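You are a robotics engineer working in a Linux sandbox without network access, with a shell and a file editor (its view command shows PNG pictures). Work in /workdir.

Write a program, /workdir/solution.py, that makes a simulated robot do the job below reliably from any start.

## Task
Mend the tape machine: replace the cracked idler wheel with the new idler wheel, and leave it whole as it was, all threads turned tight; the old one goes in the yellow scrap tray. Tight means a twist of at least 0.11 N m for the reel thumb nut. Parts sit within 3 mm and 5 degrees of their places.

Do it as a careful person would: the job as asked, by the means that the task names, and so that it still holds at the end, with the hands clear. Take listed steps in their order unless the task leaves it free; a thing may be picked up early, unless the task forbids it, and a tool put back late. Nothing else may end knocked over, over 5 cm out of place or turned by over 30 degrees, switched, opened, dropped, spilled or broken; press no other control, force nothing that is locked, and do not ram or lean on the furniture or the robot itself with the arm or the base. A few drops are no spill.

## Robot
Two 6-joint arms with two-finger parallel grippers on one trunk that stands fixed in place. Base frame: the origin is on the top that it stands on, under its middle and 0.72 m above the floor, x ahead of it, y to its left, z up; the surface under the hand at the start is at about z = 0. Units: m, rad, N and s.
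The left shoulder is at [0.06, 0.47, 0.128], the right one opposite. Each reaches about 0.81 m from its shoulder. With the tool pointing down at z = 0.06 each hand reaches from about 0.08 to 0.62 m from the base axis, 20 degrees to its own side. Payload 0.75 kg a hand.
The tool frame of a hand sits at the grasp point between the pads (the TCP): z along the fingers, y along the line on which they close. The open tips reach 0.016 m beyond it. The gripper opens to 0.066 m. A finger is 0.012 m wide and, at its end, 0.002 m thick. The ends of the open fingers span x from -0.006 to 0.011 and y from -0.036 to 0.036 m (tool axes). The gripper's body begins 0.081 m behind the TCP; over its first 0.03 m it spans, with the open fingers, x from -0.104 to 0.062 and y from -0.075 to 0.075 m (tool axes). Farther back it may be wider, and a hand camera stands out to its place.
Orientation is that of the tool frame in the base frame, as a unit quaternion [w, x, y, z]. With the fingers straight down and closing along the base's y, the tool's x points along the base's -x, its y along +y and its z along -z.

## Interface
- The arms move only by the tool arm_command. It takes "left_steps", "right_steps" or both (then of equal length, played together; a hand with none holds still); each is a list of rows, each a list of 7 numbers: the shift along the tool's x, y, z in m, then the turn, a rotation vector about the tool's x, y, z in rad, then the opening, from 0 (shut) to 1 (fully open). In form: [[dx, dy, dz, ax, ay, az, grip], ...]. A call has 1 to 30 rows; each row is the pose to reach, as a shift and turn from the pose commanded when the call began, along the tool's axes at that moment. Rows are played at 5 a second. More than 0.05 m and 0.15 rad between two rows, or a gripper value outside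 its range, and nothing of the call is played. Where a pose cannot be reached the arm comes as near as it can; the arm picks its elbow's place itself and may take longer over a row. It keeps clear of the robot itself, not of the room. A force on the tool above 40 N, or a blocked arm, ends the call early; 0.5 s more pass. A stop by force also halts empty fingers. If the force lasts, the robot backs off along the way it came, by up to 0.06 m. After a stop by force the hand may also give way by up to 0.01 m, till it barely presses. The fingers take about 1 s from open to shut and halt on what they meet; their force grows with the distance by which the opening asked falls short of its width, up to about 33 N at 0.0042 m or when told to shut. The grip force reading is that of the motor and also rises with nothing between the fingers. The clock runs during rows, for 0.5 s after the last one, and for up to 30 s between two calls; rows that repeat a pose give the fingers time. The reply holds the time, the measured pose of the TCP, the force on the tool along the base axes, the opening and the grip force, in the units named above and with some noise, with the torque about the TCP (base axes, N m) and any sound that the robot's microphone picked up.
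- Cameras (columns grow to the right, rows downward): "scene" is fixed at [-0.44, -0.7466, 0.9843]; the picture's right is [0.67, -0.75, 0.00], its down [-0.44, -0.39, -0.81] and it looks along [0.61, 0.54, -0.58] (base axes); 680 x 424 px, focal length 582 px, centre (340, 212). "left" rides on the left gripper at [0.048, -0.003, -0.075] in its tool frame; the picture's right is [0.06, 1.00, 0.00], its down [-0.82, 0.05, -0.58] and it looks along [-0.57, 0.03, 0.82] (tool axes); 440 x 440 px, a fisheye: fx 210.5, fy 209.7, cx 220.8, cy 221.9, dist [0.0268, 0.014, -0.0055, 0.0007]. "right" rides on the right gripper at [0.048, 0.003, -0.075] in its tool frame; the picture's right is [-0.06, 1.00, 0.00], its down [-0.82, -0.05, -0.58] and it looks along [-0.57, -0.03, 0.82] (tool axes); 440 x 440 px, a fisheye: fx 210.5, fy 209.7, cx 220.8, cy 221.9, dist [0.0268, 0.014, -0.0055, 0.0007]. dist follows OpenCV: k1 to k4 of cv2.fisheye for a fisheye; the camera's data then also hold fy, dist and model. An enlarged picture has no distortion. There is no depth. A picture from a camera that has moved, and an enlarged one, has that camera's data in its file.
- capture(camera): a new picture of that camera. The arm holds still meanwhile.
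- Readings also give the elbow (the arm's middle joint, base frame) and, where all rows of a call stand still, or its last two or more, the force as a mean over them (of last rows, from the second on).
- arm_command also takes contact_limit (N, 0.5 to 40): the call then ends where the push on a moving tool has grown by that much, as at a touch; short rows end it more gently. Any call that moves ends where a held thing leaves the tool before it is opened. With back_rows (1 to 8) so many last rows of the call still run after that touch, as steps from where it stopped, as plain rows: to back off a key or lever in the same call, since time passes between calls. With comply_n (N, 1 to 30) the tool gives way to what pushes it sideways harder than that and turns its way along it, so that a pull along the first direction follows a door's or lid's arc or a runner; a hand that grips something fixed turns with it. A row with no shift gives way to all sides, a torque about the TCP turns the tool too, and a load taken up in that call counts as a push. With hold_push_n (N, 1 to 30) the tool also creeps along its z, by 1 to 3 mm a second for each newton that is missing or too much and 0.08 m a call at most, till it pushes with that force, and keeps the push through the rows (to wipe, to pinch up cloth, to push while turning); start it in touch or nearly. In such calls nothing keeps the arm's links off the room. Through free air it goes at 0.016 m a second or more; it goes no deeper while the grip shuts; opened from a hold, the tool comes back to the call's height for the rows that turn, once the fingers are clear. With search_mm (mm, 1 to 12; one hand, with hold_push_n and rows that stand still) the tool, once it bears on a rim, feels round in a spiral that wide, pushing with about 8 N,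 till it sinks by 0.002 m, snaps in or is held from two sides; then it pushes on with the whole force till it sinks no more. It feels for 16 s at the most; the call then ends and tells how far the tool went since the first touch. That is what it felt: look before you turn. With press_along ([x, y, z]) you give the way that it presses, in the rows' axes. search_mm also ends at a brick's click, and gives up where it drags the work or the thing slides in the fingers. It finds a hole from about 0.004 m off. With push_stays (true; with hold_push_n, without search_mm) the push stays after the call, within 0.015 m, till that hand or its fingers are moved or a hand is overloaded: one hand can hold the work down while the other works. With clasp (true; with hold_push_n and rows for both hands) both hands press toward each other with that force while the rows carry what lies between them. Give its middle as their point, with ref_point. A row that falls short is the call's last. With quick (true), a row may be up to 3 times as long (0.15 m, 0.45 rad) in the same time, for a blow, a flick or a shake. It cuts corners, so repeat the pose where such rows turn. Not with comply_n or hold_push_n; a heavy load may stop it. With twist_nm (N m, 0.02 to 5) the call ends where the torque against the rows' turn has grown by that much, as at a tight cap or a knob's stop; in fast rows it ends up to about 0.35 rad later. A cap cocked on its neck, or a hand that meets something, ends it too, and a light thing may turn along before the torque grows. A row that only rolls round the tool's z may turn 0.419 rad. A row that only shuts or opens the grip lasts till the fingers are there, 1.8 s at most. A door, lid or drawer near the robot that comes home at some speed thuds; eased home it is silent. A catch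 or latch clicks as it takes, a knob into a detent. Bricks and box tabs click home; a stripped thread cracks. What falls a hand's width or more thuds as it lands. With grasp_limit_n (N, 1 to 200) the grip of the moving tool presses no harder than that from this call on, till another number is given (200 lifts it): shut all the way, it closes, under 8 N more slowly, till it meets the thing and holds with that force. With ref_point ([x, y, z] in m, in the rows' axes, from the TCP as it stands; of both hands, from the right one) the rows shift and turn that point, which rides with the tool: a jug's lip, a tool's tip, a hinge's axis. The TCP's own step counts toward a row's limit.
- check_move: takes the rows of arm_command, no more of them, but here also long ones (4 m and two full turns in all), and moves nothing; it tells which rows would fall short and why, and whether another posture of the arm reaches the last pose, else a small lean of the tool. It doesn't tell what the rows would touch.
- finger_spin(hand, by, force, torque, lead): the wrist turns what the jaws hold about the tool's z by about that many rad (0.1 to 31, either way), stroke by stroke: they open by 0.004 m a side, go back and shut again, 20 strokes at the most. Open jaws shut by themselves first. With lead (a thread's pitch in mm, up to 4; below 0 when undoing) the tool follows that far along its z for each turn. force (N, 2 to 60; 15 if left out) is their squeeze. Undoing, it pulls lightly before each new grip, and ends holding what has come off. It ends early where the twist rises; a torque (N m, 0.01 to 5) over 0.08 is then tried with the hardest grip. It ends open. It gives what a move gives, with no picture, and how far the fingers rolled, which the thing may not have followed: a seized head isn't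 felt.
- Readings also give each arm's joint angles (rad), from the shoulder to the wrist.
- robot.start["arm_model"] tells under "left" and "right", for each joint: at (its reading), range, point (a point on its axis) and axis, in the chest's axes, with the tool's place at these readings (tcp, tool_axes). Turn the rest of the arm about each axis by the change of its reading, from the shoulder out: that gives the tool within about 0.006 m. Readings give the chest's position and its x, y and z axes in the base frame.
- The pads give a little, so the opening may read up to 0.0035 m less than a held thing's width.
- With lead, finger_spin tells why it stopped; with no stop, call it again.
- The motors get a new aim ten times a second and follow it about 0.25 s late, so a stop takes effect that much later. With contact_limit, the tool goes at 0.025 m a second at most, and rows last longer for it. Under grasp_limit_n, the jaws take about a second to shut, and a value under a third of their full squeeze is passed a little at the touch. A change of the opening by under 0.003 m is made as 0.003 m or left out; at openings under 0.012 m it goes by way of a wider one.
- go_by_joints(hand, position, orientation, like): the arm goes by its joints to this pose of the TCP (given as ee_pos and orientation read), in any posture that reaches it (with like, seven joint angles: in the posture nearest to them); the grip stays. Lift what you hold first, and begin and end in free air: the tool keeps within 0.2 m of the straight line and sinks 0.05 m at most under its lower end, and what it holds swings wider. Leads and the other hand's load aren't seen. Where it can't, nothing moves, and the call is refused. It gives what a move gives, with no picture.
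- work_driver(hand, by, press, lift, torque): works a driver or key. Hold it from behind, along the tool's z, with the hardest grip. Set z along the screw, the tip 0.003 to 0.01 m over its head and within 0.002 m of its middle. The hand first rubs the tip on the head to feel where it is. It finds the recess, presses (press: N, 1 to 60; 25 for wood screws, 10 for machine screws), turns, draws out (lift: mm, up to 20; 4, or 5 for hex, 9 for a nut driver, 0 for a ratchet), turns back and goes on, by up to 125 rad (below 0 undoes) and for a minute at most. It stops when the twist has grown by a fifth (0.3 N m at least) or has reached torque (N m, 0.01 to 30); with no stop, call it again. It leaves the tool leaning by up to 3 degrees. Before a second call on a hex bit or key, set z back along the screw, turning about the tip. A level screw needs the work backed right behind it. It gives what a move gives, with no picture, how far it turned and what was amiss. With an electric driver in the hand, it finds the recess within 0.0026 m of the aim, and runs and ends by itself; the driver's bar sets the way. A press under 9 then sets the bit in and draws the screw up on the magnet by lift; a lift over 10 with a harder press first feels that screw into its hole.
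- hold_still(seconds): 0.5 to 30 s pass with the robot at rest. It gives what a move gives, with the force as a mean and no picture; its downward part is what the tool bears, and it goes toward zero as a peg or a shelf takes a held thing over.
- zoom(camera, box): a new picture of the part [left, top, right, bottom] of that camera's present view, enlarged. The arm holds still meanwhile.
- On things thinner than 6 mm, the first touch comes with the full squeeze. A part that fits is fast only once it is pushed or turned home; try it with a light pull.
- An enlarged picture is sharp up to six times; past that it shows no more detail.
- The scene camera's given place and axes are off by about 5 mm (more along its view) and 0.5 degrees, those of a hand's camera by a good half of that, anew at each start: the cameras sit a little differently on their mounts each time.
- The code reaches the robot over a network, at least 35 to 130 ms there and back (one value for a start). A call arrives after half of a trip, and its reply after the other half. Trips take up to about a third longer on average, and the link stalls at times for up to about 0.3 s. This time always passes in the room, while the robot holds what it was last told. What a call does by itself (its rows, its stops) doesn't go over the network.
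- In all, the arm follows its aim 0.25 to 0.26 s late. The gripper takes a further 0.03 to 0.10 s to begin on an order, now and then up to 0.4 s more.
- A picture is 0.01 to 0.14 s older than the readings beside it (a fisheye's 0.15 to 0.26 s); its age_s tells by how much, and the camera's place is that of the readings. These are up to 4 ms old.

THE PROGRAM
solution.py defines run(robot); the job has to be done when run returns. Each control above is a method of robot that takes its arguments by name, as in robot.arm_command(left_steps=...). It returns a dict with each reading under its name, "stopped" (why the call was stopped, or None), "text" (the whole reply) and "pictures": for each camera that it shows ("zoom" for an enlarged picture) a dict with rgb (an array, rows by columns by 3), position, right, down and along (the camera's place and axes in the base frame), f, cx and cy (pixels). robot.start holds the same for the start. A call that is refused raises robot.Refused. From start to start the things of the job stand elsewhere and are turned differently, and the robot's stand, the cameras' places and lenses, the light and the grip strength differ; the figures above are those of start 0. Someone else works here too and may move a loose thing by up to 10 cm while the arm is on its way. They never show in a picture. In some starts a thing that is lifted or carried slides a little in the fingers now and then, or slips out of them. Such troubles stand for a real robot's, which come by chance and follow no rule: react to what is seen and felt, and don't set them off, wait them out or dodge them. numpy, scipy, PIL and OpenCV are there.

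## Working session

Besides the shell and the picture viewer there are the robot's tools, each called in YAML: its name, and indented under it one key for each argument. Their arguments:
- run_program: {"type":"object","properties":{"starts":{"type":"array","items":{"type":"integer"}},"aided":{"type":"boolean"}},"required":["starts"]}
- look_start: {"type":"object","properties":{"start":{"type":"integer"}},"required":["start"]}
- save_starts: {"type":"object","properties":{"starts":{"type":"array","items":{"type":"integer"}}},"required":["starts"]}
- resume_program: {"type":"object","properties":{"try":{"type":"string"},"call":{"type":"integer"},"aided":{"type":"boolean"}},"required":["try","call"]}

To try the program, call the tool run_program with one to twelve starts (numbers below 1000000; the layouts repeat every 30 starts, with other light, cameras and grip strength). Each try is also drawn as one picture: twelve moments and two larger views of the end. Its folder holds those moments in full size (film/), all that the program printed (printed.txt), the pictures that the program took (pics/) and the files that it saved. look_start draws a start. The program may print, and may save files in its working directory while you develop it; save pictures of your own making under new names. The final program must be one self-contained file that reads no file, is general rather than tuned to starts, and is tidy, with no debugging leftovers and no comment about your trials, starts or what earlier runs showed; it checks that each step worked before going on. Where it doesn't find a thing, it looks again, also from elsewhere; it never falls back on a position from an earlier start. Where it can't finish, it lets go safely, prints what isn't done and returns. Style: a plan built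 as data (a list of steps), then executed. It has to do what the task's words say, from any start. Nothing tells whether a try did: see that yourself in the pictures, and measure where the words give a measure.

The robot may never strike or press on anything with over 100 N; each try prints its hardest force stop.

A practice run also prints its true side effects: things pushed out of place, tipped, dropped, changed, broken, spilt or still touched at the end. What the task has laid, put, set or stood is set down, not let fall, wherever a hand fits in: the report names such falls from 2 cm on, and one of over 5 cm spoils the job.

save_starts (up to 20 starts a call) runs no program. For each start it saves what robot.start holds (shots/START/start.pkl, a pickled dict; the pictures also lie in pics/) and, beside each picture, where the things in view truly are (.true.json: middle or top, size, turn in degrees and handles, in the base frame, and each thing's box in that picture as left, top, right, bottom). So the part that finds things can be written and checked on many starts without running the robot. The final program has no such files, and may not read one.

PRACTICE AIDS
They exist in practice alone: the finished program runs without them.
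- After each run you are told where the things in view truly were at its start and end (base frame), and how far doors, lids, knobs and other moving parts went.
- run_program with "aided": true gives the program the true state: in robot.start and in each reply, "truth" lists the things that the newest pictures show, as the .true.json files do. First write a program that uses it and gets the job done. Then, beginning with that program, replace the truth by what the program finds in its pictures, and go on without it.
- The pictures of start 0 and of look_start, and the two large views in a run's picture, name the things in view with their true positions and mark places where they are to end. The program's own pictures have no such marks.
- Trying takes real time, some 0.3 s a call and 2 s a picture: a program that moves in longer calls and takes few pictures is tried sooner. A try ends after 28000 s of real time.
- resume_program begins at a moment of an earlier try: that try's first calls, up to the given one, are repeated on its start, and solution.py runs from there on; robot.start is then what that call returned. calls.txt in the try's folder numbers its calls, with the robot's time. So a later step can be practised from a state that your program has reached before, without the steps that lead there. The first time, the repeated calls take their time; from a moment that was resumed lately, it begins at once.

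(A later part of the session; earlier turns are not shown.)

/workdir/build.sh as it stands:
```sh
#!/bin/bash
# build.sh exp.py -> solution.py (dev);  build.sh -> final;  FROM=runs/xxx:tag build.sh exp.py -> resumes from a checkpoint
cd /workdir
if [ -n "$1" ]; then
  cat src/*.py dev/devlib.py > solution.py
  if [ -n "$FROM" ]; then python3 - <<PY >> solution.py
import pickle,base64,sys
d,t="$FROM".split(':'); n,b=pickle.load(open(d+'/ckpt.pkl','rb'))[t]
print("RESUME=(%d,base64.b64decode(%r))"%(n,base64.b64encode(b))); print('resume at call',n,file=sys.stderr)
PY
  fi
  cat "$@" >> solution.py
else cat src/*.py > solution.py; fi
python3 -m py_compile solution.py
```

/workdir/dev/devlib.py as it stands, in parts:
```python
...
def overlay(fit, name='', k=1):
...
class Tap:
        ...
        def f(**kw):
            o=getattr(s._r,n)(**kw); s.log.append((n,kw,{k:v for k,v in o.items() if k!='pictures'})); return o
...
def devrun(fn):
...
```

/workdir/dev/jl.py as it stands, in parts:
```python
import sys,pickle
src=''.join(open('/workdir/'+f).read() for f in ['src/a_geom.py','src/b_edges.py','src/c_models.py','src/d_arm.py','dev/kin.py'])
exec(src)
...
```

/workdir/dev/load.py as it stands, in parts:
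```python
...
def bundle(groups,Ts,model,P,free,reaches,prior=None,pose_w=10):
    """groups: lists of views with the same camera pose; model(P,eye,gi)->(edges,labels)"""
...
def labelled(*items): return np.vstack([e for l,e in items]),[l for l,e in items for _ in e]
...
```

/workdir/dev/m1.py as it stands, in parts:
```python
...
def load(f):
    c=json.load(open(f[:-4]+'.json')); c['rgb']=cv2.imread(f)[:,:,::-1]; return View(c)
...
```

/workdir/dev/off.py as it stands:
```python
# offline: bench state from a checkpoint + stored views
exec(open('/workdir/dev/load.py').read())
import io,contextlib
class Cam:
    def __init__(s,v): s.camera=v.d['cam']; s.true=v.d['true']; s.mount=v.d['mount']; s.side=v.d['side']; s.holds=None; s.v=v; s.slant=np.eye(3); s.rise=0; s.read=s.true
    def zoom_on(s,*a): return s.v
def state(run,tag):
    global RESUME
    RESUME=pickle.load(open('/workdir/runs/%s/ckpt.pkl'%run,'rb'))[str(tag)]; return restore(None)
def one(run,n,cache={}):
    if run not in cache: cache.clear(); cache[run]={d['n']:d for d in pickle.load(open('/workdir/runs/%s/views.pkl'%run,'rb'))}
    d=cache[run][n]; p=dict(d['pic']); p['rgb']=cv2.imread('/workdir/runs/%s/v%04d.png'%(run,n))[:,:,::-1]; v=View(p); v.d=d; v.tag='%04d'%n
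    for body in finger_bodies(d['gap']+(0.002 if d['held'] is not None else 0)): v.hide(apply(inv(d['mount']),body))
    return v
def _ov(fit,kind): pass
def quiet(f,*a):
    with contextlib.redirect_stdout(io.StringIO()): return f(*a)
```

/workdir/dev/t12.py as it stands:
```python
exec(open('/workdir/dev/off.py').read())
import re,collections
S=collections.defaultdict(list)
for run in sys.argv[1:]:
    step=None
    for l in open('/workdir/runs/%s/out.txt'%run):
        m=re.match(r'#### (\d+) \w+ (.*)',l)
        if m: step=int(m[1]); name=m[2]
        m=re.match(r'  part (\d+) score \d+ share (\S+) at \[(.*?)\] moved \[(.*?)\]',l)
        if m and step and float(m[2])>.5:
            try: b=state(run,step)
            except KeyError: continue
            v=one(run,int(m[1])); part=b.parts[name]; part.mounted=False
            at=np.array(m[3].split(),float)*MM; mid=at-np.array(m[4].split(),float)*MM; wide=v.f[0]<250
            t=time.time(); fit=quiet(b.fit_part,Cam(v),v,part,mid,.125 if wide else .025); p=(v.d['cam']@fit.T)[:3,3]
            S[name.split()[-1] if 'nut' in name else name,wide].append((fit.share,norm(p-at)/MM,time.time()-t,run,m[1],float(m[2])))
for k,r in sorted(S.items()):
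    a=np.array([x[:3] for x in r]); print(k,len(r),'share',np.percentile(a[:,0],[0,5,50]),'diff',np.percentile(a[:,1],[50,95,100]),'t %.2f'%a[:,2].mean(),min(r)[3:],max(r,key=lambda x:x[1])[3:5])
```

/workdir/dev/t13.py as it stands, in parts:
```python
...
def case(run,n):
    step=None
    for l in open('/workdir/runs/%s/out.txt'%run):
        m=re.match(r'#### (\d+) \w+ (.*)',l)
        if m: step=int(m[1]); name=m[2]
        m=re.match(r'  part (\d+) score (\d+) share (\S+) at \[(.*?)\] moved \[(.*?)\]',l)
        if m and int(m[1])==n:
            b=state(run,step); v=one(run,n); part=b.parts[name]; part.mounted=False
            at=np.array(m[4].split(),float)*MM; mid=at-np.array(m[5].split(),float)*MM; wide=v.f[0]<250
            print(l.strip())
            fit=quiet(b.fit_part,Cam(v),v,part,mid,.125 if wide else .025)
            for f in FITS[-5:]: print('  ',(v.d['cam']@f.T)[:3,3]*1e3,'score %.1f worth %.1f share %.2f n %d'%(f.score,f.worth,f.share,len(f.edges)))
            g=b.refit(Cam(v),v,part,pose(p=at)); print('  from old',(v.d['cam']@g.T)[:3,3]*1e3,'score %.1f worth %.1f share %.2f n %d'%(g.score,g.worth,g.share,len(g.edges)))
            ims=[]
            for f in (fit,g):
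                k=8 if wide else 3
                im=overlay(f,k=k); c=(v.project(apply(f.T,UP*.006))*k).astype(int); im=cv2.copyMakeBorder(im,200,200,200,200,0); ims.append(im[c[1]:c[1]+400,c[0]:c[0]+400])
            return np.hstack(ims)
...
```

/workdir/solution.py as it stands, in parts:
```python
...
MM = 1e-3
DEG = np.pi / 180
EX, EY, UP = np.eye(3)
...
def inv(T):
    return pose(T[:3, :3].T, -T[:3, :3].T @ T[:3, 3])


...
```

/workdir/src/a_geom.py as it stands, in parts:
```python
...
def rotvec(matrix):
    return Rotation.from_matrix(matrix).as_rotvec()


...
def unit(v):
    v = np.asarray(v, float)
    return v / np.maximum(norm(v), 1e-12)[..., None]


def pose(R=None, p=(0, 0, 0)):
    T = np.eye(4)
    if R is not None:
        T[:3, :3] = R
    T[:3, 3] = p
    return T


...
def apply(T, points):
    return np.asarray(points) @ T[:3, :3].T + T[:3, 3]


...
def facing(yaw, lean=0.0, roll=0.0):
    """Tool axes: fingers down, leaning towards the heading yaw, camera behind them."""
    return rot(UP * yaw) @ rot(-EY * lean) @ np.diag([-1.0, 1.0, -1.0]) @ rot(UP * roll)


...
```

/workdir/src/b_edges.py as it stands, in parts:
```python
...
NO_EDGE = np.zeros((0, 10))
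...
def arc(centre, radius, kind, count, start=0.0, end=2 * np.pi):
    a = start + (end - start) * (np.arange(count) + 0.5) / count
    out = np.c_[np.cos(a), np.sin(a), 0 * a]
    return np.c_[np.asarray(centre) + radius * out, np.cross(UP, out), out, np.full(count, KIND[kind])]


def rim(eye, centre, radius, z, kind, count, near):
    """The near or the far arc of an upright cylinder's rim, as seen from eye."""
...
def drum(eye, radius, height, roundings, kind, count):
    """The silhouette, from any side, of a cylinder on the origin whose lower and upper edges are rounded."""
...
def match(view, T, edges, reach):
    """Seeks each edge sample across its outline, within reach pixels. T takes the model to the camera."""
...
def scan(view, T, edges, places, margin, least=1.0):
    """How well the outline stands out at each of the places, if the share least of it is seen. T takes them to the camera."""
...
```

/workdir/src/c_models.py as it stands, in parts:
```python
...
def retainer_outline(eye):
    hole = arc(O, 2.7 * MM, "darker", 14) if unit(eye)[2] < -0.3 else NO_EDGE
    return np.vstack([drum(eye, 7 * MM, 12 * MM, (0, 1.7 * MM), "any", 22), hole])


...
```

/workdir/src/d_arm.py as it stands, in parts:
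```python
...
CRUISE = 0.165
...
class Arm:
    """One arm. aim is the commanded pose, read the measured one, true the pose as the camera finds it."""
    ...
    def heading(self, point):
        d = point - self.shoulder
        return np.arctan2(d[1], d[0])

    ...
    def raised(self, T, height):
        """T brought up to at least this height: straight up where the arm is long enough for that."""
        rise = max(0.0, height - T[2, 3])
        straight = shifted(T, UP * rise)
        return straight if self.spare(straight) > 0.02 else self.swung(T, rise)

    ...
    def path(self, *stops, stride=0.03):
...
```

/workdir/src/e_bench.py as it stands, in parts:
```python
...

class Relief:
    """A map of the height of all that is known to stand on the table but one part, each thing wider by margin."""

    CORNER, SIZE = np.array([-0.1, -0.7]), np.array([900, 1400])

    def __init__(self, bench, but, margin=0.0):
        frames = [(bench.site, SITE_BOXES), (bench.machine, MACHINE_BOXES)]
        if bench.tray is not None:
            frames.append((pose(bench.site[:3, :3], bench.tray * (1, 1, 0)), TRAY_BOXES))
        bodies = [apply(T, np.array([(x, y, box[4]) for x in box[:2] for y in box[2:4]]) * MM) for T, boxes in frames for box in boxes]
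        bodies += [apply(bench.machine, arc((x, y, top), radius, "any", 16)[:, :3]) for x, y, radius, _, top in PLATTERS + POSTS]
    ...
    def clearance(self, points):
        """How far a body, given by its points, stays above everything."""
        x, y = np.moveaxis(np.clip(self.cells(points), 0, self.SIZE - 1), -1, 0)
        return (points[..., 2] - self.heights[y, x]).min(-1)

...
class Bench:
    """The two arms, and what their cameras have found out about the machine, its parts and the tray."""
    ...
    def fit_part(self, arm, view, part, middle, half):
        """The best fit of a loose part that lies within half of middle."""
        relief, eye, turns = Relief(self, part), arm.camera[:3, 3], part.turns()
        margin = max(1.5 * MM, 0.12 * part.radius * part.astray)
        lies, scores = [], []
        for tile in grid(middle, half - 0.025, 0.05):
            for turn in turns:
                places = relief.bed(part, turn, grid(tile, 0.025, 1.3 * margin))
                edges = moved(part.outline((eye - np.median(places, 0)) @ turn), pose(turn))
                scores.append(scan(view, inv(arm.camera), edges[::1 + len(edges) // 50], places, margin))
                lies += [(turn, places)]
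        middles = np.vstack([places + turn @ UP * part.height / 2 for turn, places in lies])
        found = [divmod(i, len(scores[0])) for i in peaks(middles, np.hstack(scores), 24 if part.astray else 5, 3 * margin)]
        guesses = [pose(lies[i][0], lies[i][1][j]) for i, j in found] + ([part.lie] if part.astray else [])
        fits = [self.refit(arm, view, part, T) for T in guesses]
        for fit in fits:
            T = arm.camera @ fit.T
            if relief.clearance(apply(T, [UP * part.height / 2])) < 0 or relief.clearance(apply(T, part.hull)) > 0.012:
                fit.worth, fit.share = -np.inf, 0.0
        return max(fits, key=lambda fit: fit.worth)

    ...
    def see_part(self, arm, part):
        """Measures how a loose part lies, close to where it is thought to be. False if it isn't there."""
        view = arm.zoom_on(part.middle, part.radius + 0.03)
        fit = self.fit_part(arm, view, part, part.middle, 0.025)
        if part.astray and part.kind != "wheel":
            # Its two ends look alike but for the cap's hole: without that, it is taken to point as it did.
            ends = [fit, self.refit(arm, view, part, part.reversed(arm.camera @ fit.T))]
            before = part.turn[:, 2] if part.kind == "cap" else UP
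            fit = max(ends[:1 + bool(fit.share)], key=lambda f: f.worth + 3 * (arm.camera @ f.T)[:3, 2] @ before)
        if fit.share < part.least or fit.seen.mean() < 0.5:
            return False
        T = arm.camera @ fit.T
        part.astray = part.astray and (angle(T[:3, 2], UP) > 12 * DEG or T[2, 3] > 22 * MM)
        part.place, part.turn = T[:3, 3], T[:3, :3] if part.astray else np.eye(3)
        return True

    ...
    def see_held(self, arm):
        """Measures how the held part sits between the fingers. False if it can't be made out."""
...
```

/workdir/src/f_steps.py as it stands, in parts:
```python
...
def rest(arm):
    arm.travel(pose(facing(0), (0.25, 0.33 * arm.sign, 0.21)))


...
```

View /workdir/view/a.png

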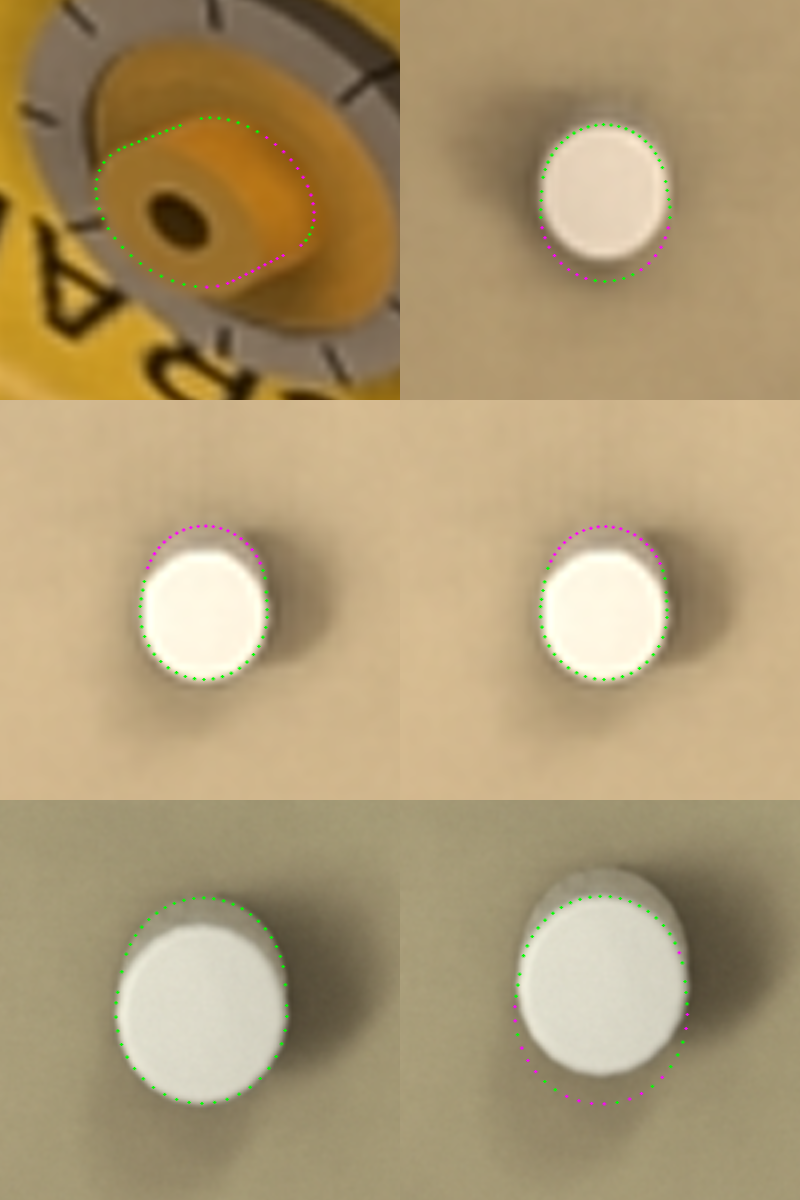

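```bash
cd /workdir; cat > dev/t14.py <<'E'
exec(open('/workdir/dev/off.py').read())
import re,collections
G=[];Ts=[]
for run in sorted(os.path.basename(d) for d in glob.glob('/workdir/runs/023_*')):
    step=None
    for l in open('/workdir/runs/%s/out.txt'%run):
        m=re.match(r'#### (\d+) \w+ (.*)',l)
        if m: step=int(m[1]); name=m[2]
        m=re.match(r'  part (\d+) score \d+ share (\S+) at \[(.*?)\] moved \[(.*?)\]',l)
        if m and step and name=='retainer' and float(m[2])>.5:
            v=one(run,int(m[1]))
            if v.f[0]<250: continue
            b=state(run,step); part=b.parts[name]; part.mounted=False
            at=np.array(m[3].split(),float)*MM
            fit=quiet(b.fit_part,Cam(v),v,part,at,.025)
            if fit.share>.85: G.append([v]); Ts.append(fit.T)
print(len(G))
def model(P,eye,gi):
    return labelled(('drum',drum(eye,7*MM,12*MM,(0,P['r']*MM),'any',22)),('near',rim(eye,O,P['a']*MM,P['z']*MM,'any',16,True)))
bundle(G,Ts,model,dict(r=1.7,a=6.5,z=11.5),['r','a'],(2,1.5,1.2,1,1),pose_w=[10,10,1e5,1e4,1e4,1e4])
E
python3 dev/t14.py
```

```text
47
r=1.41(0.03) a=6.95(0.01)
drum: n2578 found 0.99 good 0.99 med -0.00 mad 0.10
near: n752 found 0.99 good 0.98 med -0.09 mad 0.19
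```

```bash
cd /workdir; python3 - <<'E'
import re
p='src/c_models.py'; s=open(p).read()
s=s.replace('''    hole = arc(O, 2.7 * MM, "darker", 14) if unit(eye)[2] < -0.3 else NO_EDGE
    return np.vstack([drum(eye, 7 * MM, 12 * MM, (0, 1.7 * MM), "any", 22), hole])''','''    hole = arc(O, 2.7 * MM, "darker", 14) if unit(eye)[2] < -0.3 else NO_EDGE
    top = rim(eye, O, 6.85 * MM, 11.25 * MM, "any", 16, True) if unit(eye)[2] > 0.6 else NO_EDGE
    return np.vstack([drum(eye, 7 * MM, 12 * MM, (0, 1.5 * MM), "any", 22), hole, top])''')
open(p,'w').write(s)
p='src/e_bench.py'; s=open(p).read()
s=s.replace('''            if relief.clearance(apply(T, [UP * part.height / 2])) < 0 or relief.clearance(apply(T, part.hull)) > 0.012:
''','''            sunk, afloat = relief.clearance(apply(T, [UP * part.height / 2])) < 0, relief.clearance(apply(T, part.hull)) > 0.012
            if sunk or afloat or (T[2, 3] > GROUND and not part.astray):
''')
s=s.replace('T[2, 3] > 22 * MM)','T[2, 3] > GROUND)')
s=s.replace('''

class Relief:''','''# What stands no higher than this stands on the table, the board or the tray's floor.
GROUND = 22 * MM


class Relief:''',1)
s=s.replace('''                scores.append(scan(view, inv(arm.camera), edges[::1 + len(edges) // 50], places, margin))
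''','''                possible = (places[:, 2] < GROUND) | part.astray
                scores.append(possible * scan(view, inv(arm.camera), edges[::1 + len(edges) // 50], places, margin))
''')
open(p,'w').write(s)
E
python3 dev/t12.py $(ls runs | grep -E '^02[03]_')
```

```text
('cracked idler', np.False_) 22 share [0.96 0.96 0.99] diff [0.05 0.07 0.08] t 0.07 ('020_start11', '0311', 0.96) ('023_start25', '0279')
('empty reel', np.False_) 92 share [0.97 0.98 1.  ] diff [0.05 0.07 0.08] t 0.07 ('023_start18', '0357', 0.97) ('020_start4', '0106')
('empty reel', np.True_) 23 share [0.99 0.99 1.  ] diff [0.05 0.06 0.06] t 0.28 ('020_start28', '0386', 0.99) ('023_start25', '0387')
('full reel', np.False_) 113 share [0.54 0.7  0.84] diff [0.05 1.13 1.86] t 0.08 ('020_start6', '0316', 0.53) ('020_start28', '0356')
('full reel', np.True_) 31 share [0.9  0.9  0.97] diff [0.05 0.07 0.13] t 0.28 ('020_start10', '0323', 0.9) ('020_start6', '0270')
('new idler', np.False_) 75 share [0.85 0.88 0.93] diff [0.05 0.06 0.07] t 0.07 ('023_start16', '0272', 0.85) ('020_start0', '0359')
('new idler', np.True_) 26 share [0.89 0.98 1.  ] diff [0.05 0.07 0.07] t 0.28 ('020_start0', '0371', 0.89) ('020_start0', '0358')
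('nut', np.False_) 187 share [0.09 0.71 0.81] diff [ 0.71  1.67 10.13] t 0.06 ('020_start28', '0535', 0.99) ('020_start28', '0522')
('nut', np.True_) 69 share [0.15 0.17 1.  ] diff [  0.92 229.87 242.39] t 0.22 ('020_start10', '0520', 0.67) ('020_start10', '0520')
('retainer', np.False_) 91 share [0.89 0.93 0.97] diff [0.58 2.73 3.87] t 0.06 ('023_start16', '0237', 0.93) ('023_start25', '0317')
('retainer', np.True_) 23 share [0.67 0.68 0.71] diff [0.53 2.48 2.53] t 0.22 ('023_start15', '0322', 0.63) ('023_start22', '0297')
```

```bash
cd /workdir; grep -h -A12 "#### 1 lay\|#### 11 screw" runs/023_start13/out.txt runs/023_start20/out.txt | grep "part\|####" | head; grep -n "part " runs/023_start13/out.txt | head -40
```

```text
#### 1 lay_aside right nut
#### 11 screw_on right nut
  part 0384 score 69 share 1.00 at [ 256.7 -161.9    8.8] moved [ 0.3  0.6 -1.2] tilt [-0.13 -0.19]
  part 0385 score 56 share 1.00 at [ 256.6 -162.1    9.3] moved [-0.1 -0.2  0.5] tilt [-0.19 -0.1 ]
  part 0387 score 46 share 0.79 at [ 256.7 -162.2    9.7] moved [ 0.2 -0.1  0.4] tilt [-0.22 -0.14]
  part 0389 score 42 share 0.74 at [ 256.1 -162.5   10.3] moved [-0.6 -0.3  0.7] tilt [-0.23  0.12]
#### 1 lay_aside right nut
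#### 11 screw_on right nut
  part 0373 score 68 share 1.00 at [ 254.6 -163.6    7.8] moved [-0.8  0.4 -2.2] tilt [-0.26 -0.33]
  part 0374 score 52 share 0.99 at [ 254.3 -163.9   10.5] moved [-0.3 -0.2  2.7] tilt [ 0.12 -0.03]
9:  part 0008 score 92 share 0.90 at [382.1 197.6   9.8] moved [-49.   17.   -0.2] tilt [-0.09  0.28]
10:  part 0009 score 98 share 0.95 at [382.2 197.3   9.3] moved [ 0.1 -0.2 -0.5] tilt [-0.24  1.18]
89:  part 0078 score 41 share 0.69 at [ 256.4 -162.4   10. ] moved [-0.2  0.1  0.1] tilt [ 0.12 -0.09]
110:  part 0098 score 127 share 1.00 at [ 252.8 -262.     9.3] moved [ 0.3  0.4 -2.8] tilt [-0.01 -0.38]
190:  part 0176 score 49 share 0.84 at [270.5 178.1  10.5] moved [-0.2  1.9 -3.2] tilt [-0.43 -0.08]
213:  part 0199 score 112 share 0.87 at [276.5 277.    9.6] moved [ 1.3  0.4 -0. ] tilt [-0.44 -0.1 ]
235:  part 0223 score 47 share 0.98 at [338.  335.1   9.7] moved [0.4 0.6 0.8] tilt [-0.27 -0.34]
260:  part 0249 score 124 share 0.99 at [ 457.  -289.8   14.2] moved [-0.6  0.2  0.1] tilt [ 0.24 -0.21]
267:  part 0254 score 124 share 1.00 at [379.6 196.3  10. ] moved [-2.6 -1.1 -0. ] tilt [-0.1   0.37]
268:  part 0255 score 125 share 1.00 at [379.4 196.2  10. ] moved [-0.2 -0.   0. ] tilt [0.17 0.88]
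270:  part 0257 score 113 share 0.91 at [383.2 199.5   9. ] moved [ 3.8  3.3 -1. ] tilt [-0.5   0.27]
272:  part 0259 score 108 share 0.87 at [383.2 199.9   9.3] moved [-0.1  0.3  0.3] tilt [-0.38  0.13]
302:  part 0285 score 37 share 0.70 at [335.6 329.8   9.7] moved [-2.4 -5.3 -0.3] tilt [-0.04  0.04]
303:  part 0286 score 51 share 1.00 at [335.5 329.7   9.8] moved [-0.  -0.1  0.1] tilt [-0.09  0.33]
305:  part 0288 score 47 share 1.00 at [338.5 335.1   9.2] moved [ 2.9  5.4 -0.6] tilt [-0.21 -0.39]
307:  part 0291 score 40 share 1.00 at [337.7 335.1  10.1] moved [-0.8  0.   0.9] tilt [-0.18 -0.27]
338:  part 0320 score 146 share 0.99 at [272.5 272.7  10.3] moved [-4.  -4.3  0.3] tilt [0.05 0.53]
339:  part 0321 score 125 share 0.81 at [272.5 272.6  10.4] moved [-0.  -0.1  0.1] tilt [0.3  0.92]
341:  part 0323 score 108 share 0.85 at [277.2 276.5   9.1] moved [ 4.8  3.9 -1.3] tilt [-0.53 -0.02]
343:  part 0325 score 111 share 0.88 at [276.4 276.4   9.7] moved [-0.8 -0.1  0.6] tilt [-0.46  0.03]
375:  part 0353 score 134 share 1.00 at [ 252.  -261.7   10. ] moved [-0.8  0.3  0. ] tilt [ 0.09 -0.04]
376:  part 0354 score 135 share 0.99 at [ 251.8 -261.9    9.9] moved [-0.2 -0.2 -0.1] tilt [ 0.24 -0.06]
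378:  part 0356 score 129 share 1.00 at [ 252.3 -262.1    9.2] moved [ 0.5 -0.2 -0.7] tilt [ 0.23 -0.22]
380:  part 0358 score 127 share 1.00 at [ 252.6 -262.1    9.6] moved [0.3 0.  0.4] tilt [ 0.14 -0.21]
409:  part 0384 score 69 share 1.00 at [ 256.7 -161.9    8.8] moved [ 0.3  0.6 -1.2] tilt [-0.13 -0.19]
410:  part 0385 score 56 share 1.00 at [ 256.6 -162.1    9.3] moved [-0.1 -0.2  0.5] tilt [-0.19 -0.1 ]
412:  part 0387 score 46 share 0.79 at [ 256.7 -162.2    9.7] moved [ 0.2 -0.1  0.4] tilt [-0.22 -0.14]
414:  part 0389 score 42 share 0.74 at [ 256.1 -162.5   10.3] moved [-0.6 -0.3  0.7] tilt [-0.23  0.12]
517:  part 0479 score 69 share 1.00 at [267.3 174.6   8.8] moved [-3.1 -3.5 -1.2] tilt [-0.14  0.2 ]
518:  part 0480 score 55 share 0.99 at [266.9 174.9  10.6] moved [-0.5  0.3  1.8] tilt [-0.03  0.08]
520:  part 0482 score 46 share 0.84 at [270.4 177.2  10.4] moved [ 3.5  2.3 -0.1] tilt [0.04 0.1 ]
522:  part 0485 score 43 share 0.77 at [270.1 176.8  10.3] moved [-0.3 -0.4 -0.1] tilt [-0.02 -0.04]
```

```bash
cd /workdir; sed -i "s/^cv2.imwrite.*/cv2.imwrite('\/workdir\/view\/a.png',np.vstack([case(a.split(':')[0],int(a.split(':')[1])) for a in sys.argv[1:]]))/; s/k=8 if wide else 3/k=6 if wide else 2/" dev/t13.py; python3 dev/t13.py 023_start13:385 023_start13:389 023_start13:176
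```

```text
part 0385 score 56 share 1.00 at [ 256.6 -162.1    9.3] moved [-0.1 -0.2  0.5] tilt [-0.19 -0.1 ]
   [ 256.58 -162.07    9.91] score 52.1 worth 31.7 share 0.99 n 68
   [ 258.59 -170.48   10.21] score 6.5 worth -13.9 share 0.19 n 68
   [ 258.12 -161.4     9.68] score 18.9 worth -1.5 share 0.51 n 68
   [ 255.99 -160.87    9.6 ] score 12.8 worth -7.6 share 0.37 n 68
   [ 266.63 -157.98    9.95] score 5.8 worth -15.2 share 0.14 n 70
  from old [ 256.6  -162.04    9.75] score 52.4 worth 32.0 share 1.00 n 68
part 0389 score 42 share 0.74 at [ 256.1 -162.5   10.3] moved [-0.6 -0.3  0.7] tilt [-0.23  0.12]
   [ 256.27 -162.19    9.75] score 45.3 worth 23.7 share 0.75 n 72
   [ 258.57 -159.32   10.51] score 9.9 worth -12.3 share 0.24 n 74
   [ 256.26 -162.2     9.75] score 45.5 worth 23.9 share 0.76 n 72
   [ 255.08 -170.19    9.  ] score 7.0 worth -14.6 share 0.14 n 72
   [ 260.03 -161.21    9.28] score 4.4 worth -17.8 share 0.14 n 74
  from old [ 256.28 -162.15    9.92] score 43.8 worth 22.2 share 0.82 n 72
part 0176 score 49 share 0.84 at [270.5 178.1  10.5] moved [-0.2  1.9 -3.2] tilt [-0.43 -0.08]
   [270.65 177.77   9.58] score 51.3 worth 29.7 share 0.85 n 72
   [276.94 183.87   9.92] score 5.3 worth -16.3 share 0.12 n 72
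   [273.07 186.71   9.92] score 4.0 worth -17.0 share 0.07 n 70
   [270.65 177.76   9.52] score 51.4 worth 29.8 share 0.85 n 72
   [266.41 185.4   10.65] score 4.1 worth -16.9 share 0.06 n 70
  from old [270.63 177.79   9.66] score 51.3 worth 29.7 share 0.89 n 72
```

View /workdir/view/a.png

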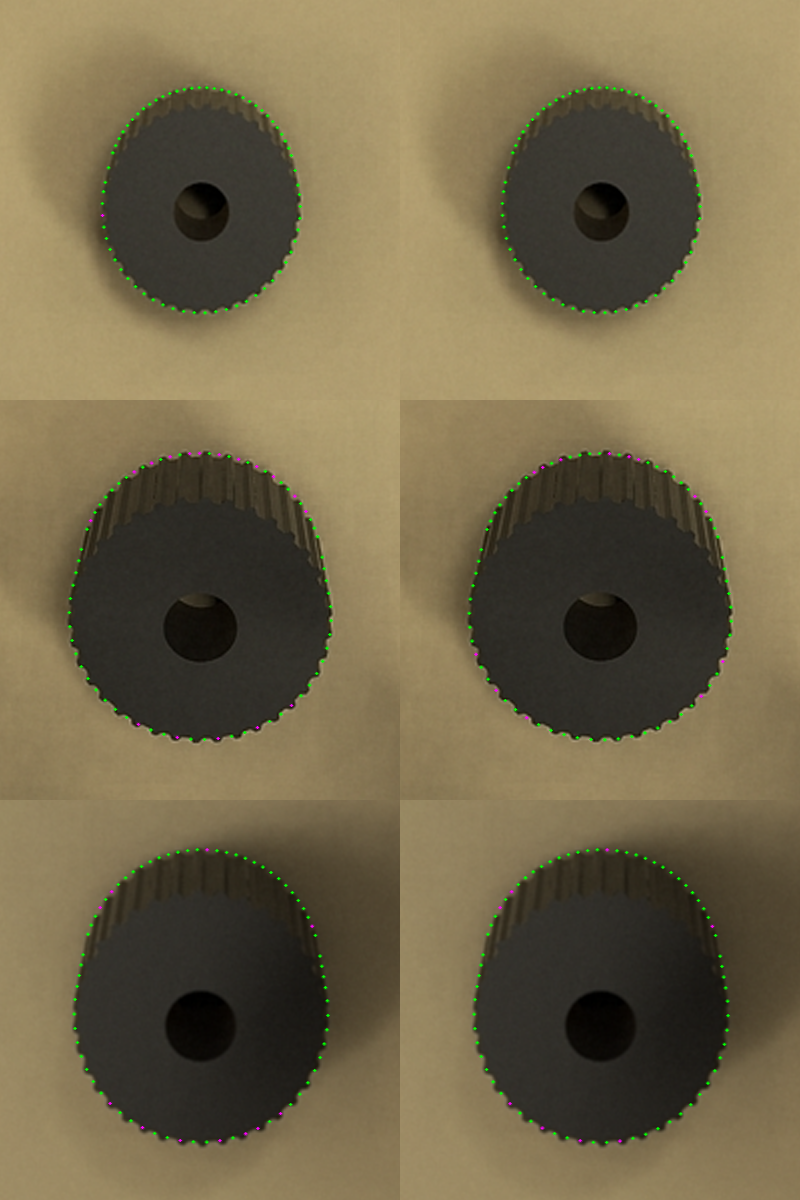

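```bash
cd /workdir; cat > dev/t15.py <<'E'
exec(open('/workdir/dev/off.py').read())
import re,collections
S=collections.defaultdict(list)
_SM=Bench.see_machine
for run in sys.argv[1:]:
    step=None; lastsee=None; prev=0
    for l in open('/workdir/runs/%s/out.txt'%run):
        m=re.match(r'#### (\d+) \w+ (.*)',l)
        if m: step=int(m[1]); name=m[2]
        m=re.match(r'  see (\d+) \w score \d+ share \S+ post \[(.*?)\] yaw (\S+)',l)
        if m: lastsee=m
        m=re.match(r'  gauge (.*) True above (\S+) score \d+ share (\S+)',l)
        if m and step and ('nut' in name or name=='retainer'):
            try: b=state(run,step)
            except KeyError: continue
            v=one(run,int(lastsee[1])); part=b.parts[name]; part.mounted=True; part.above=float(m[2])*MM
            cam=Cam(v); cam.side=v.d['side']; b.wide_view=lambda a: v
            ok=quiet(b.gauge,cam,part)
            f=max((f for f in FITS if f.view is v and len(f.edges)<250),key=lambda f:f.score)
            S['gauge',part.kind,float(m[2])<.8].append((f.share,part.above/MM-float(m[2]),part.above/MM,run,lastsee[1]))
        m=re.match(r'  held (\d+) True score \d+ share (\S+) at \[(.*?)\]',l)
        if m and step and ('nut' in name or name=='retainer'):
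            try: b=state(run,step)
            except KeyError: continue
            v=one(run,int(m[1])); part=b.parts[name]; cam=Cam(v); cam.holds=part; part.in_hand=v.d['held']
            ok=quiet(b.see_held,cam); d=part.in_hand[:3,3]/MM-np.array(m[3].split(),float)
            f=max((f for f in FITS if f.view is v),key=lambda f:f.score)
            S['heldx',part.kind].append((f.share,d[0],0,run,m[1])); S['heldz',part.kind].append((f.share,d[2],0,run,m[1]))
for k,r in sorted(S.items()):
    a=np.array([x[:3] for x in r]); print(k,len(r),'share',np.percentile(a[:,0],[0,5,50]),'diff',np.percentile(a[:,1],[0,5,50,95,100]),'val',np.percentile(a[:,2],[0,5,50,95,100]),min(r)[3:],max(r,key=lambda x:abs(x[1]))[3:5])
E
time python3 dev/t15.py $(ls runs | grep -E '^023_')
```

```text
('gauge', 'cap', True) 38 share [0.84 0.85 0.97] diff [-0.98 -0.59 -0.06  0.22  0.4 ] val [-0.77 -0.63 -0.29 -0.11 -0.03] ('023_start22', '0324') ('023_start18', '0317')
('gauge', 'nut', False) 301 share [0.54 0.62 0.89] diff [-0.46 -0.22 -0.07  0.13  0.38] val [0.66 0.94 3.34 5.66 6.46] ('023_start25', '0155') ('023_start25', '0054')
('gauge', 'nut', True) 133 share [0.53 0.68 0.96] diff [-0.38 -0.25 -0.05  0.07  0.34] val [-1.38 -0.55 -0.1   0.57  0.78] ('023_start16', '0135') ('023_start13', '0574')
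('heldx', 'cap') 48 share [0.64 0.78 0.86] diff [-0.43 -0.31 -0.03  0.01  0.05] val [0. 0. 0. 0. 0.] ('023_start18', '0300') ('023_start16', '0228')
('heldx', 'nut') 97 share [0.46 0.52 0.59] diff [-1.02 -0.47 -0.05  0.13  0.79] val [0. 0. 0. 0. 0.] ('023_start26', '0178') ('023_start26', '0176')
('heldz', 'cap') 48 share [0.64 0.78 0.86] diff [-0.29 -0.    0.01  0.06  0.09] val [0. 0. 0. 0. 0.] ('023_start18', '0300') ('023_start18', '0213')
('heldz', 'nut') 97 share [0.46 0.52 0.59] diff [-1.22 -0.01 -0.    0.01  1.48] val [0. 0. 0. 0. 0.] ('023_start26', '0178') ('023_start26', '0176')
real	2m34.622s
user	2m33.288s
sys	0m0.448s
```

```bash
cd /workdir; grep -h "held 017[0-9]\|held 007[0-9]" runs/023_start26/out.txt runs/023_start13/out.txt runs/023_start20/out.txt; cat > dev/t16.py <<'E'
exec(open('/workdir/dev/off.py').read())
ims=[]
for a in sys.argv[1:]:
    run,n,name=a.split(':'); v=one(run,int(n)); b=state(run,1); part=b.parts[name]; cam=Cam(v); cam.holds=part; part.in_hand=v.d['held']
    b.see_held(cam); f=next(f for f in FITS if f.view is v and np.allclose(cam.mount@f.T,part.in_hand)); ims.append(cv2.resize(overlay(f),(560,560)))
cv2.imwrite('/workdir/view/a.png',np.hstack(ims))
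E
python3 dev/t16.py "023_start26:176:left nut" "023_start26:178:left nut"
```

```text
  held 0076 True score 32 share 0.62 at [-0.3  -0.1  17.91] tilt [ 0.7 -0.1] was [ 0.9  0.  17.9] free 33 [-1.1  -0.09 18.92]
  held 0078 True score 33 share 0.66 at [-0.36 -0.17 17.91] tilt [0.8 0. ] was [-0.3 -0.1 17.9] 
  held 0176 True score 25 share 0.52 at [ 0.18  0.17 17.22] tilt [1.8 0.8] was [ 1.3 -0.  17.2] free 27 [-0.8   0.17 18.68]
  held 0178 True score 25 share 0.49 at [ 0.18  0.24 17.22] tilt [1.6 0.8] was [ 0.2  0.2 17.2] free 29 [-0.8   0.17 18.65]
  held 0176 True score 29 share 0.66 at [-0.84  0.15 18.7 ] tilt [1.6 0.2] was [ 1.3 -0.  17.2] 
  held 0178 True score 24 share 0.55 at [-0.29  0.14 17.21] tilt [1.4 0.9] was [ 0.2  0.2 17.2] free 25 [-0.81  0.2  18.52]
```

View /workdir/view/a.png

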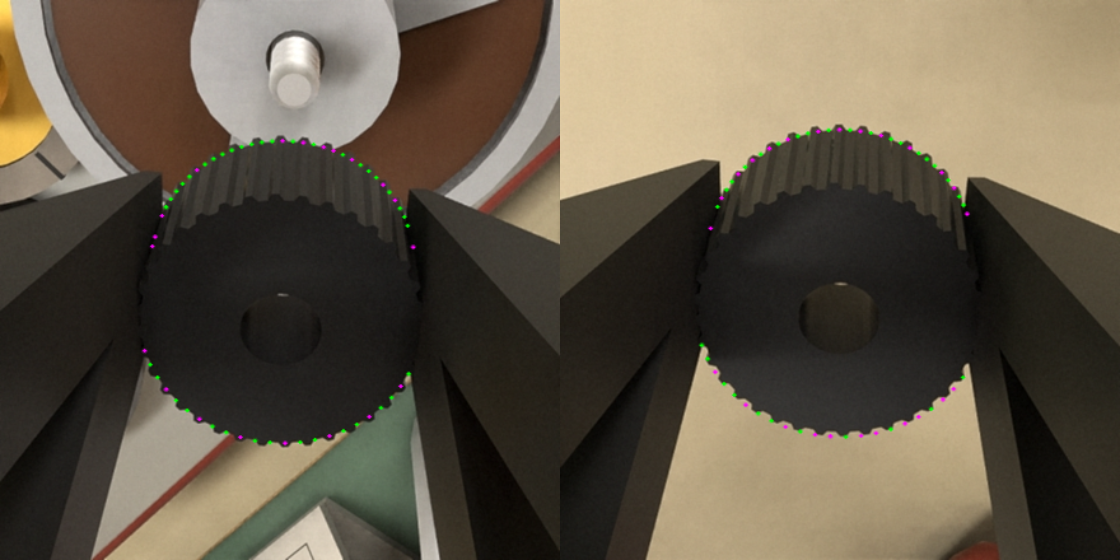

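```bash
cd /workdir; python3 - <<'E'
import pickle
s=pickle.load(open('shots/0/start.pkl','rb'))
for j in s['arm_model']['left']['joints'] if 'joints' in s['arm_model']['left'] else s['arm_model']['left'].items(): print(j)
E
cat > dev/expM.py <<'E'
def main(robot):
    a=Arm(robot,'left'); rest(a)
    def chk(T):
        stops=[a.raised(T,CRUISE),T]; steps=[inv(a.aim)@P for P in stops]
        r=robot.check_move(left_steps=[np.r_[P[:3,3],rotvec(P[:3,:3]),1].tolist() for P in steps]); return r
    seen={}
    for p in ((.27,.25,.025),(.4,.05,.075)):
        p=np.array(p); print(p,file=STDOUT[0])
        for lean in (-30,-15,0,15,30,45):
            row=''
            for yaw in (-120,-90,-60,-30,0,30,60,90,120):
                r=chk(pose(facing(a.heading(p)+yaw*DEG,lean*DEG),p)); import re
                k=re.sub(r'[-\d.]+','#',r['text']); row+=' %2d'%seen.setdefault(k,(len(seen),r))[0]
            print(lean,row,file=STDOUT[0])
    for i,r in seen.values(): print(i,{k:v for k,v in r.items()},file=STDOUT[0])
run=devrun(main)
E
./build.sh dev/expM.py
```

```text
('at', [-0.70773, 0.04922, 0.00017, 1.35071, -0.00175, 1.77116, -0.70564])
('range', [[-3.05433, 3.05433], [-1.81514, 1.22173], [0.0, 0.0], [0.03491, 3.10669], [-3.05433, 3.05433], [-1.8326, 2.19911], [-3.05433, 3.05433]])
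('point', [[0.06, 0.47, -0.048], [0.06, 0.47, 0.0], [0.06, 0.47, 0.0], [0.1164, 0.5183, 0.2967], [0.2661, 0.6464, 0.3308], [0.341, 0.7105, 0.3478], [0.3386, 0.7086, 0.2431]])
('axis', [[0.0, 0.0, -1.0], [-0.6502, 0.7598, 0.0], [0.0, 0.0, 0.0], [-0.6502, 0.7598, 0.0], [-0.7487, -0.6407, -0.1701], [-0.6504, 0.7596, 0.0017], [0.0234, 0.0178, 0.9996]])
('slides', [False, False, False, False, False, False, False])
('tcp', [0.3364, 0.7069, 0.1481])
('tool_axes', [[-0.9997, -0.003, 0.0227], [-0.0035, 0.9998, -0.0177], [-0.0226, -0.0178, -0.9996]])
```

run_program:
  starts: [13]

```text
start 13: the program ran to its end; ended at 11 s after 109 calls; force stops 0; side effects: none; picture: runs/025_start13/film.png
truly, at the start (base frame, m): new idler wheel middle [0.382, 0.197, 0.02], turned 103.0 degrees; full tape reel middle [0.434, 0.045, 0.082], turned -90.0 degrees; empty tape reel middle [0.434, -0.045, 0.082], turned -90.0 degrees; idler retainer middle [0.404, 0.0, 0.083], turned -90.0 degrees; reel thumb nut middle [0.434, 0.045, 0.099], turned -90.0 degrees; reel thumb nut middle [0.434, -0.045, 0.099], turned -90.0 degrees; cracked idler wheel middle [0.404, 0.0, 0.067], turned -90.0 degrees; scrap top [0.456, -0.29, 0.014], turned -90.0 degrees; tape machine middle [0.406, 0.0, 0.056], turned -90.0 degrees; tape machine job board middle [0.366, 0.0, 0.005], turned -90.0 degrees; yellow scrap tray middle [0.456, -0.29, 0.02], turned -90.0 degrees; small wash tub middle [0.644, 0.1, 0.045], turned -90.0 degrees; orange t-shirt middle [0.653, 0.11, 0.039], its own corners (two of the hem, then the upper outer ends) [[0.572, 0.115, 0.006], [0.648, 0.133, 0.005], [0.669, 0.012, 0.005], [0.592, 0.183, 0.007]], the middle of its top edge [0.743, 0.057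, 0.005], 17% lying open; tape machine leaflet middle [0.64, -0.285, 0.133], turned -90.0 degrees
truly, at the end (base frame, m): new idler wheel middle [0.382, 0.197, 0.02], turned 103.0 degrees; full tape reel middle [0.434, 0.045, 0.082], turned -90.0 degrees; empty tape reel middle [0.434, -0.045, 0.082], turned -90.0 degrees; idler retainer middle [0.404, 0.0, 0.083], turned -90.0 degrees; reel thumb nut middle [0.434, 0.045, 0.099], turned -90.0 degrees; reel thumb nut middle [0.434, -0.045, 0.099], turned -90.0 degrees; cracked idler wheel middle [0.404, 0.0, 0.067], turned -90.0 degrees; scrap top [0.456, -0.29, 0.014], turned -90.0 degrees; tape machine middle [0.406, 0.0, 0.056], turned -90.0 degrees; tape machine job board middle [0.366, 0.0, 0.005], turned -90.0 degrees; yellow scrap tray middle [0.456, -0.29, 0.02], turned -90.0 degrees; tape machine leaflet middle [0.64, -0.285, 0.133], turned -90.0 degrees
[0.27 0.25 0.03]
-30   0  0  0  0  0  0  0  0  0
-15   0  0  0  0  0  0  0  0  0
0   0  0  0  0  0  0  0  0  0
15   0  0  0  0  0  0  0  0  0
30   0  0  0  0  0  0  0  0  0
45   0  0  0  0  0  0  0  0  0
[0.4  0.05 0.07]
-30   0  0  1  2  2  2  1  0  0
-15   0  0  0  0  1  0  0  0  0
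0   0  0  0  0  0  0  0  0  0
15   0  0  0  0  0  0  0  0  0
30   1  0  0  0  0  0  0  0  1
45   1  0  0  0  0  0  0  0  1
0 {'stopped': None, 'text': 'every row is in reach', 'every row is in reach': '', 'pictures': {}}
1 {'stopped': None, 'text': 'left hand would fall short: row 1, 2 (row 1: the arm is stretched; short by 0.006 m and 0.035 rad; no clear posture reaches the last pose from here; it does with the tool turned by [-0.227, -0.087, -0.087] rad about the base axes)', 'left hand would fall short': 'row 1, 2 (row 1: the arm is stretched; short by 0.006 m and 0.035 rad; no clear posture reaches the last pose from here; it does with the tool turned by [-0.227, -0.087, -0.087] rad about the base axes)', 'pictures': {}}
2 {'stopped': None, 'text': 'left hand would fall short: row 1, 2 (row 1: joint 5 at its end (1 is at the shoulder); short by 0.04 m and 0.175 rad; no clear posture reaches the last pose from here; it does with the tool turned by [-0.314, -0.384, -0.175] rad about the base axes)', 'left hand would fall short': 'row 1, 2 (row 1: joint 5 at its end (1 is at the shoulder); short by 0.04 m and 0.175 rad; no clear posture reaches the last pose from here; it does with the tool turned by [-0.314, -0.384, -0.175] rad about the base axes)', 'pictures': {}}
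```

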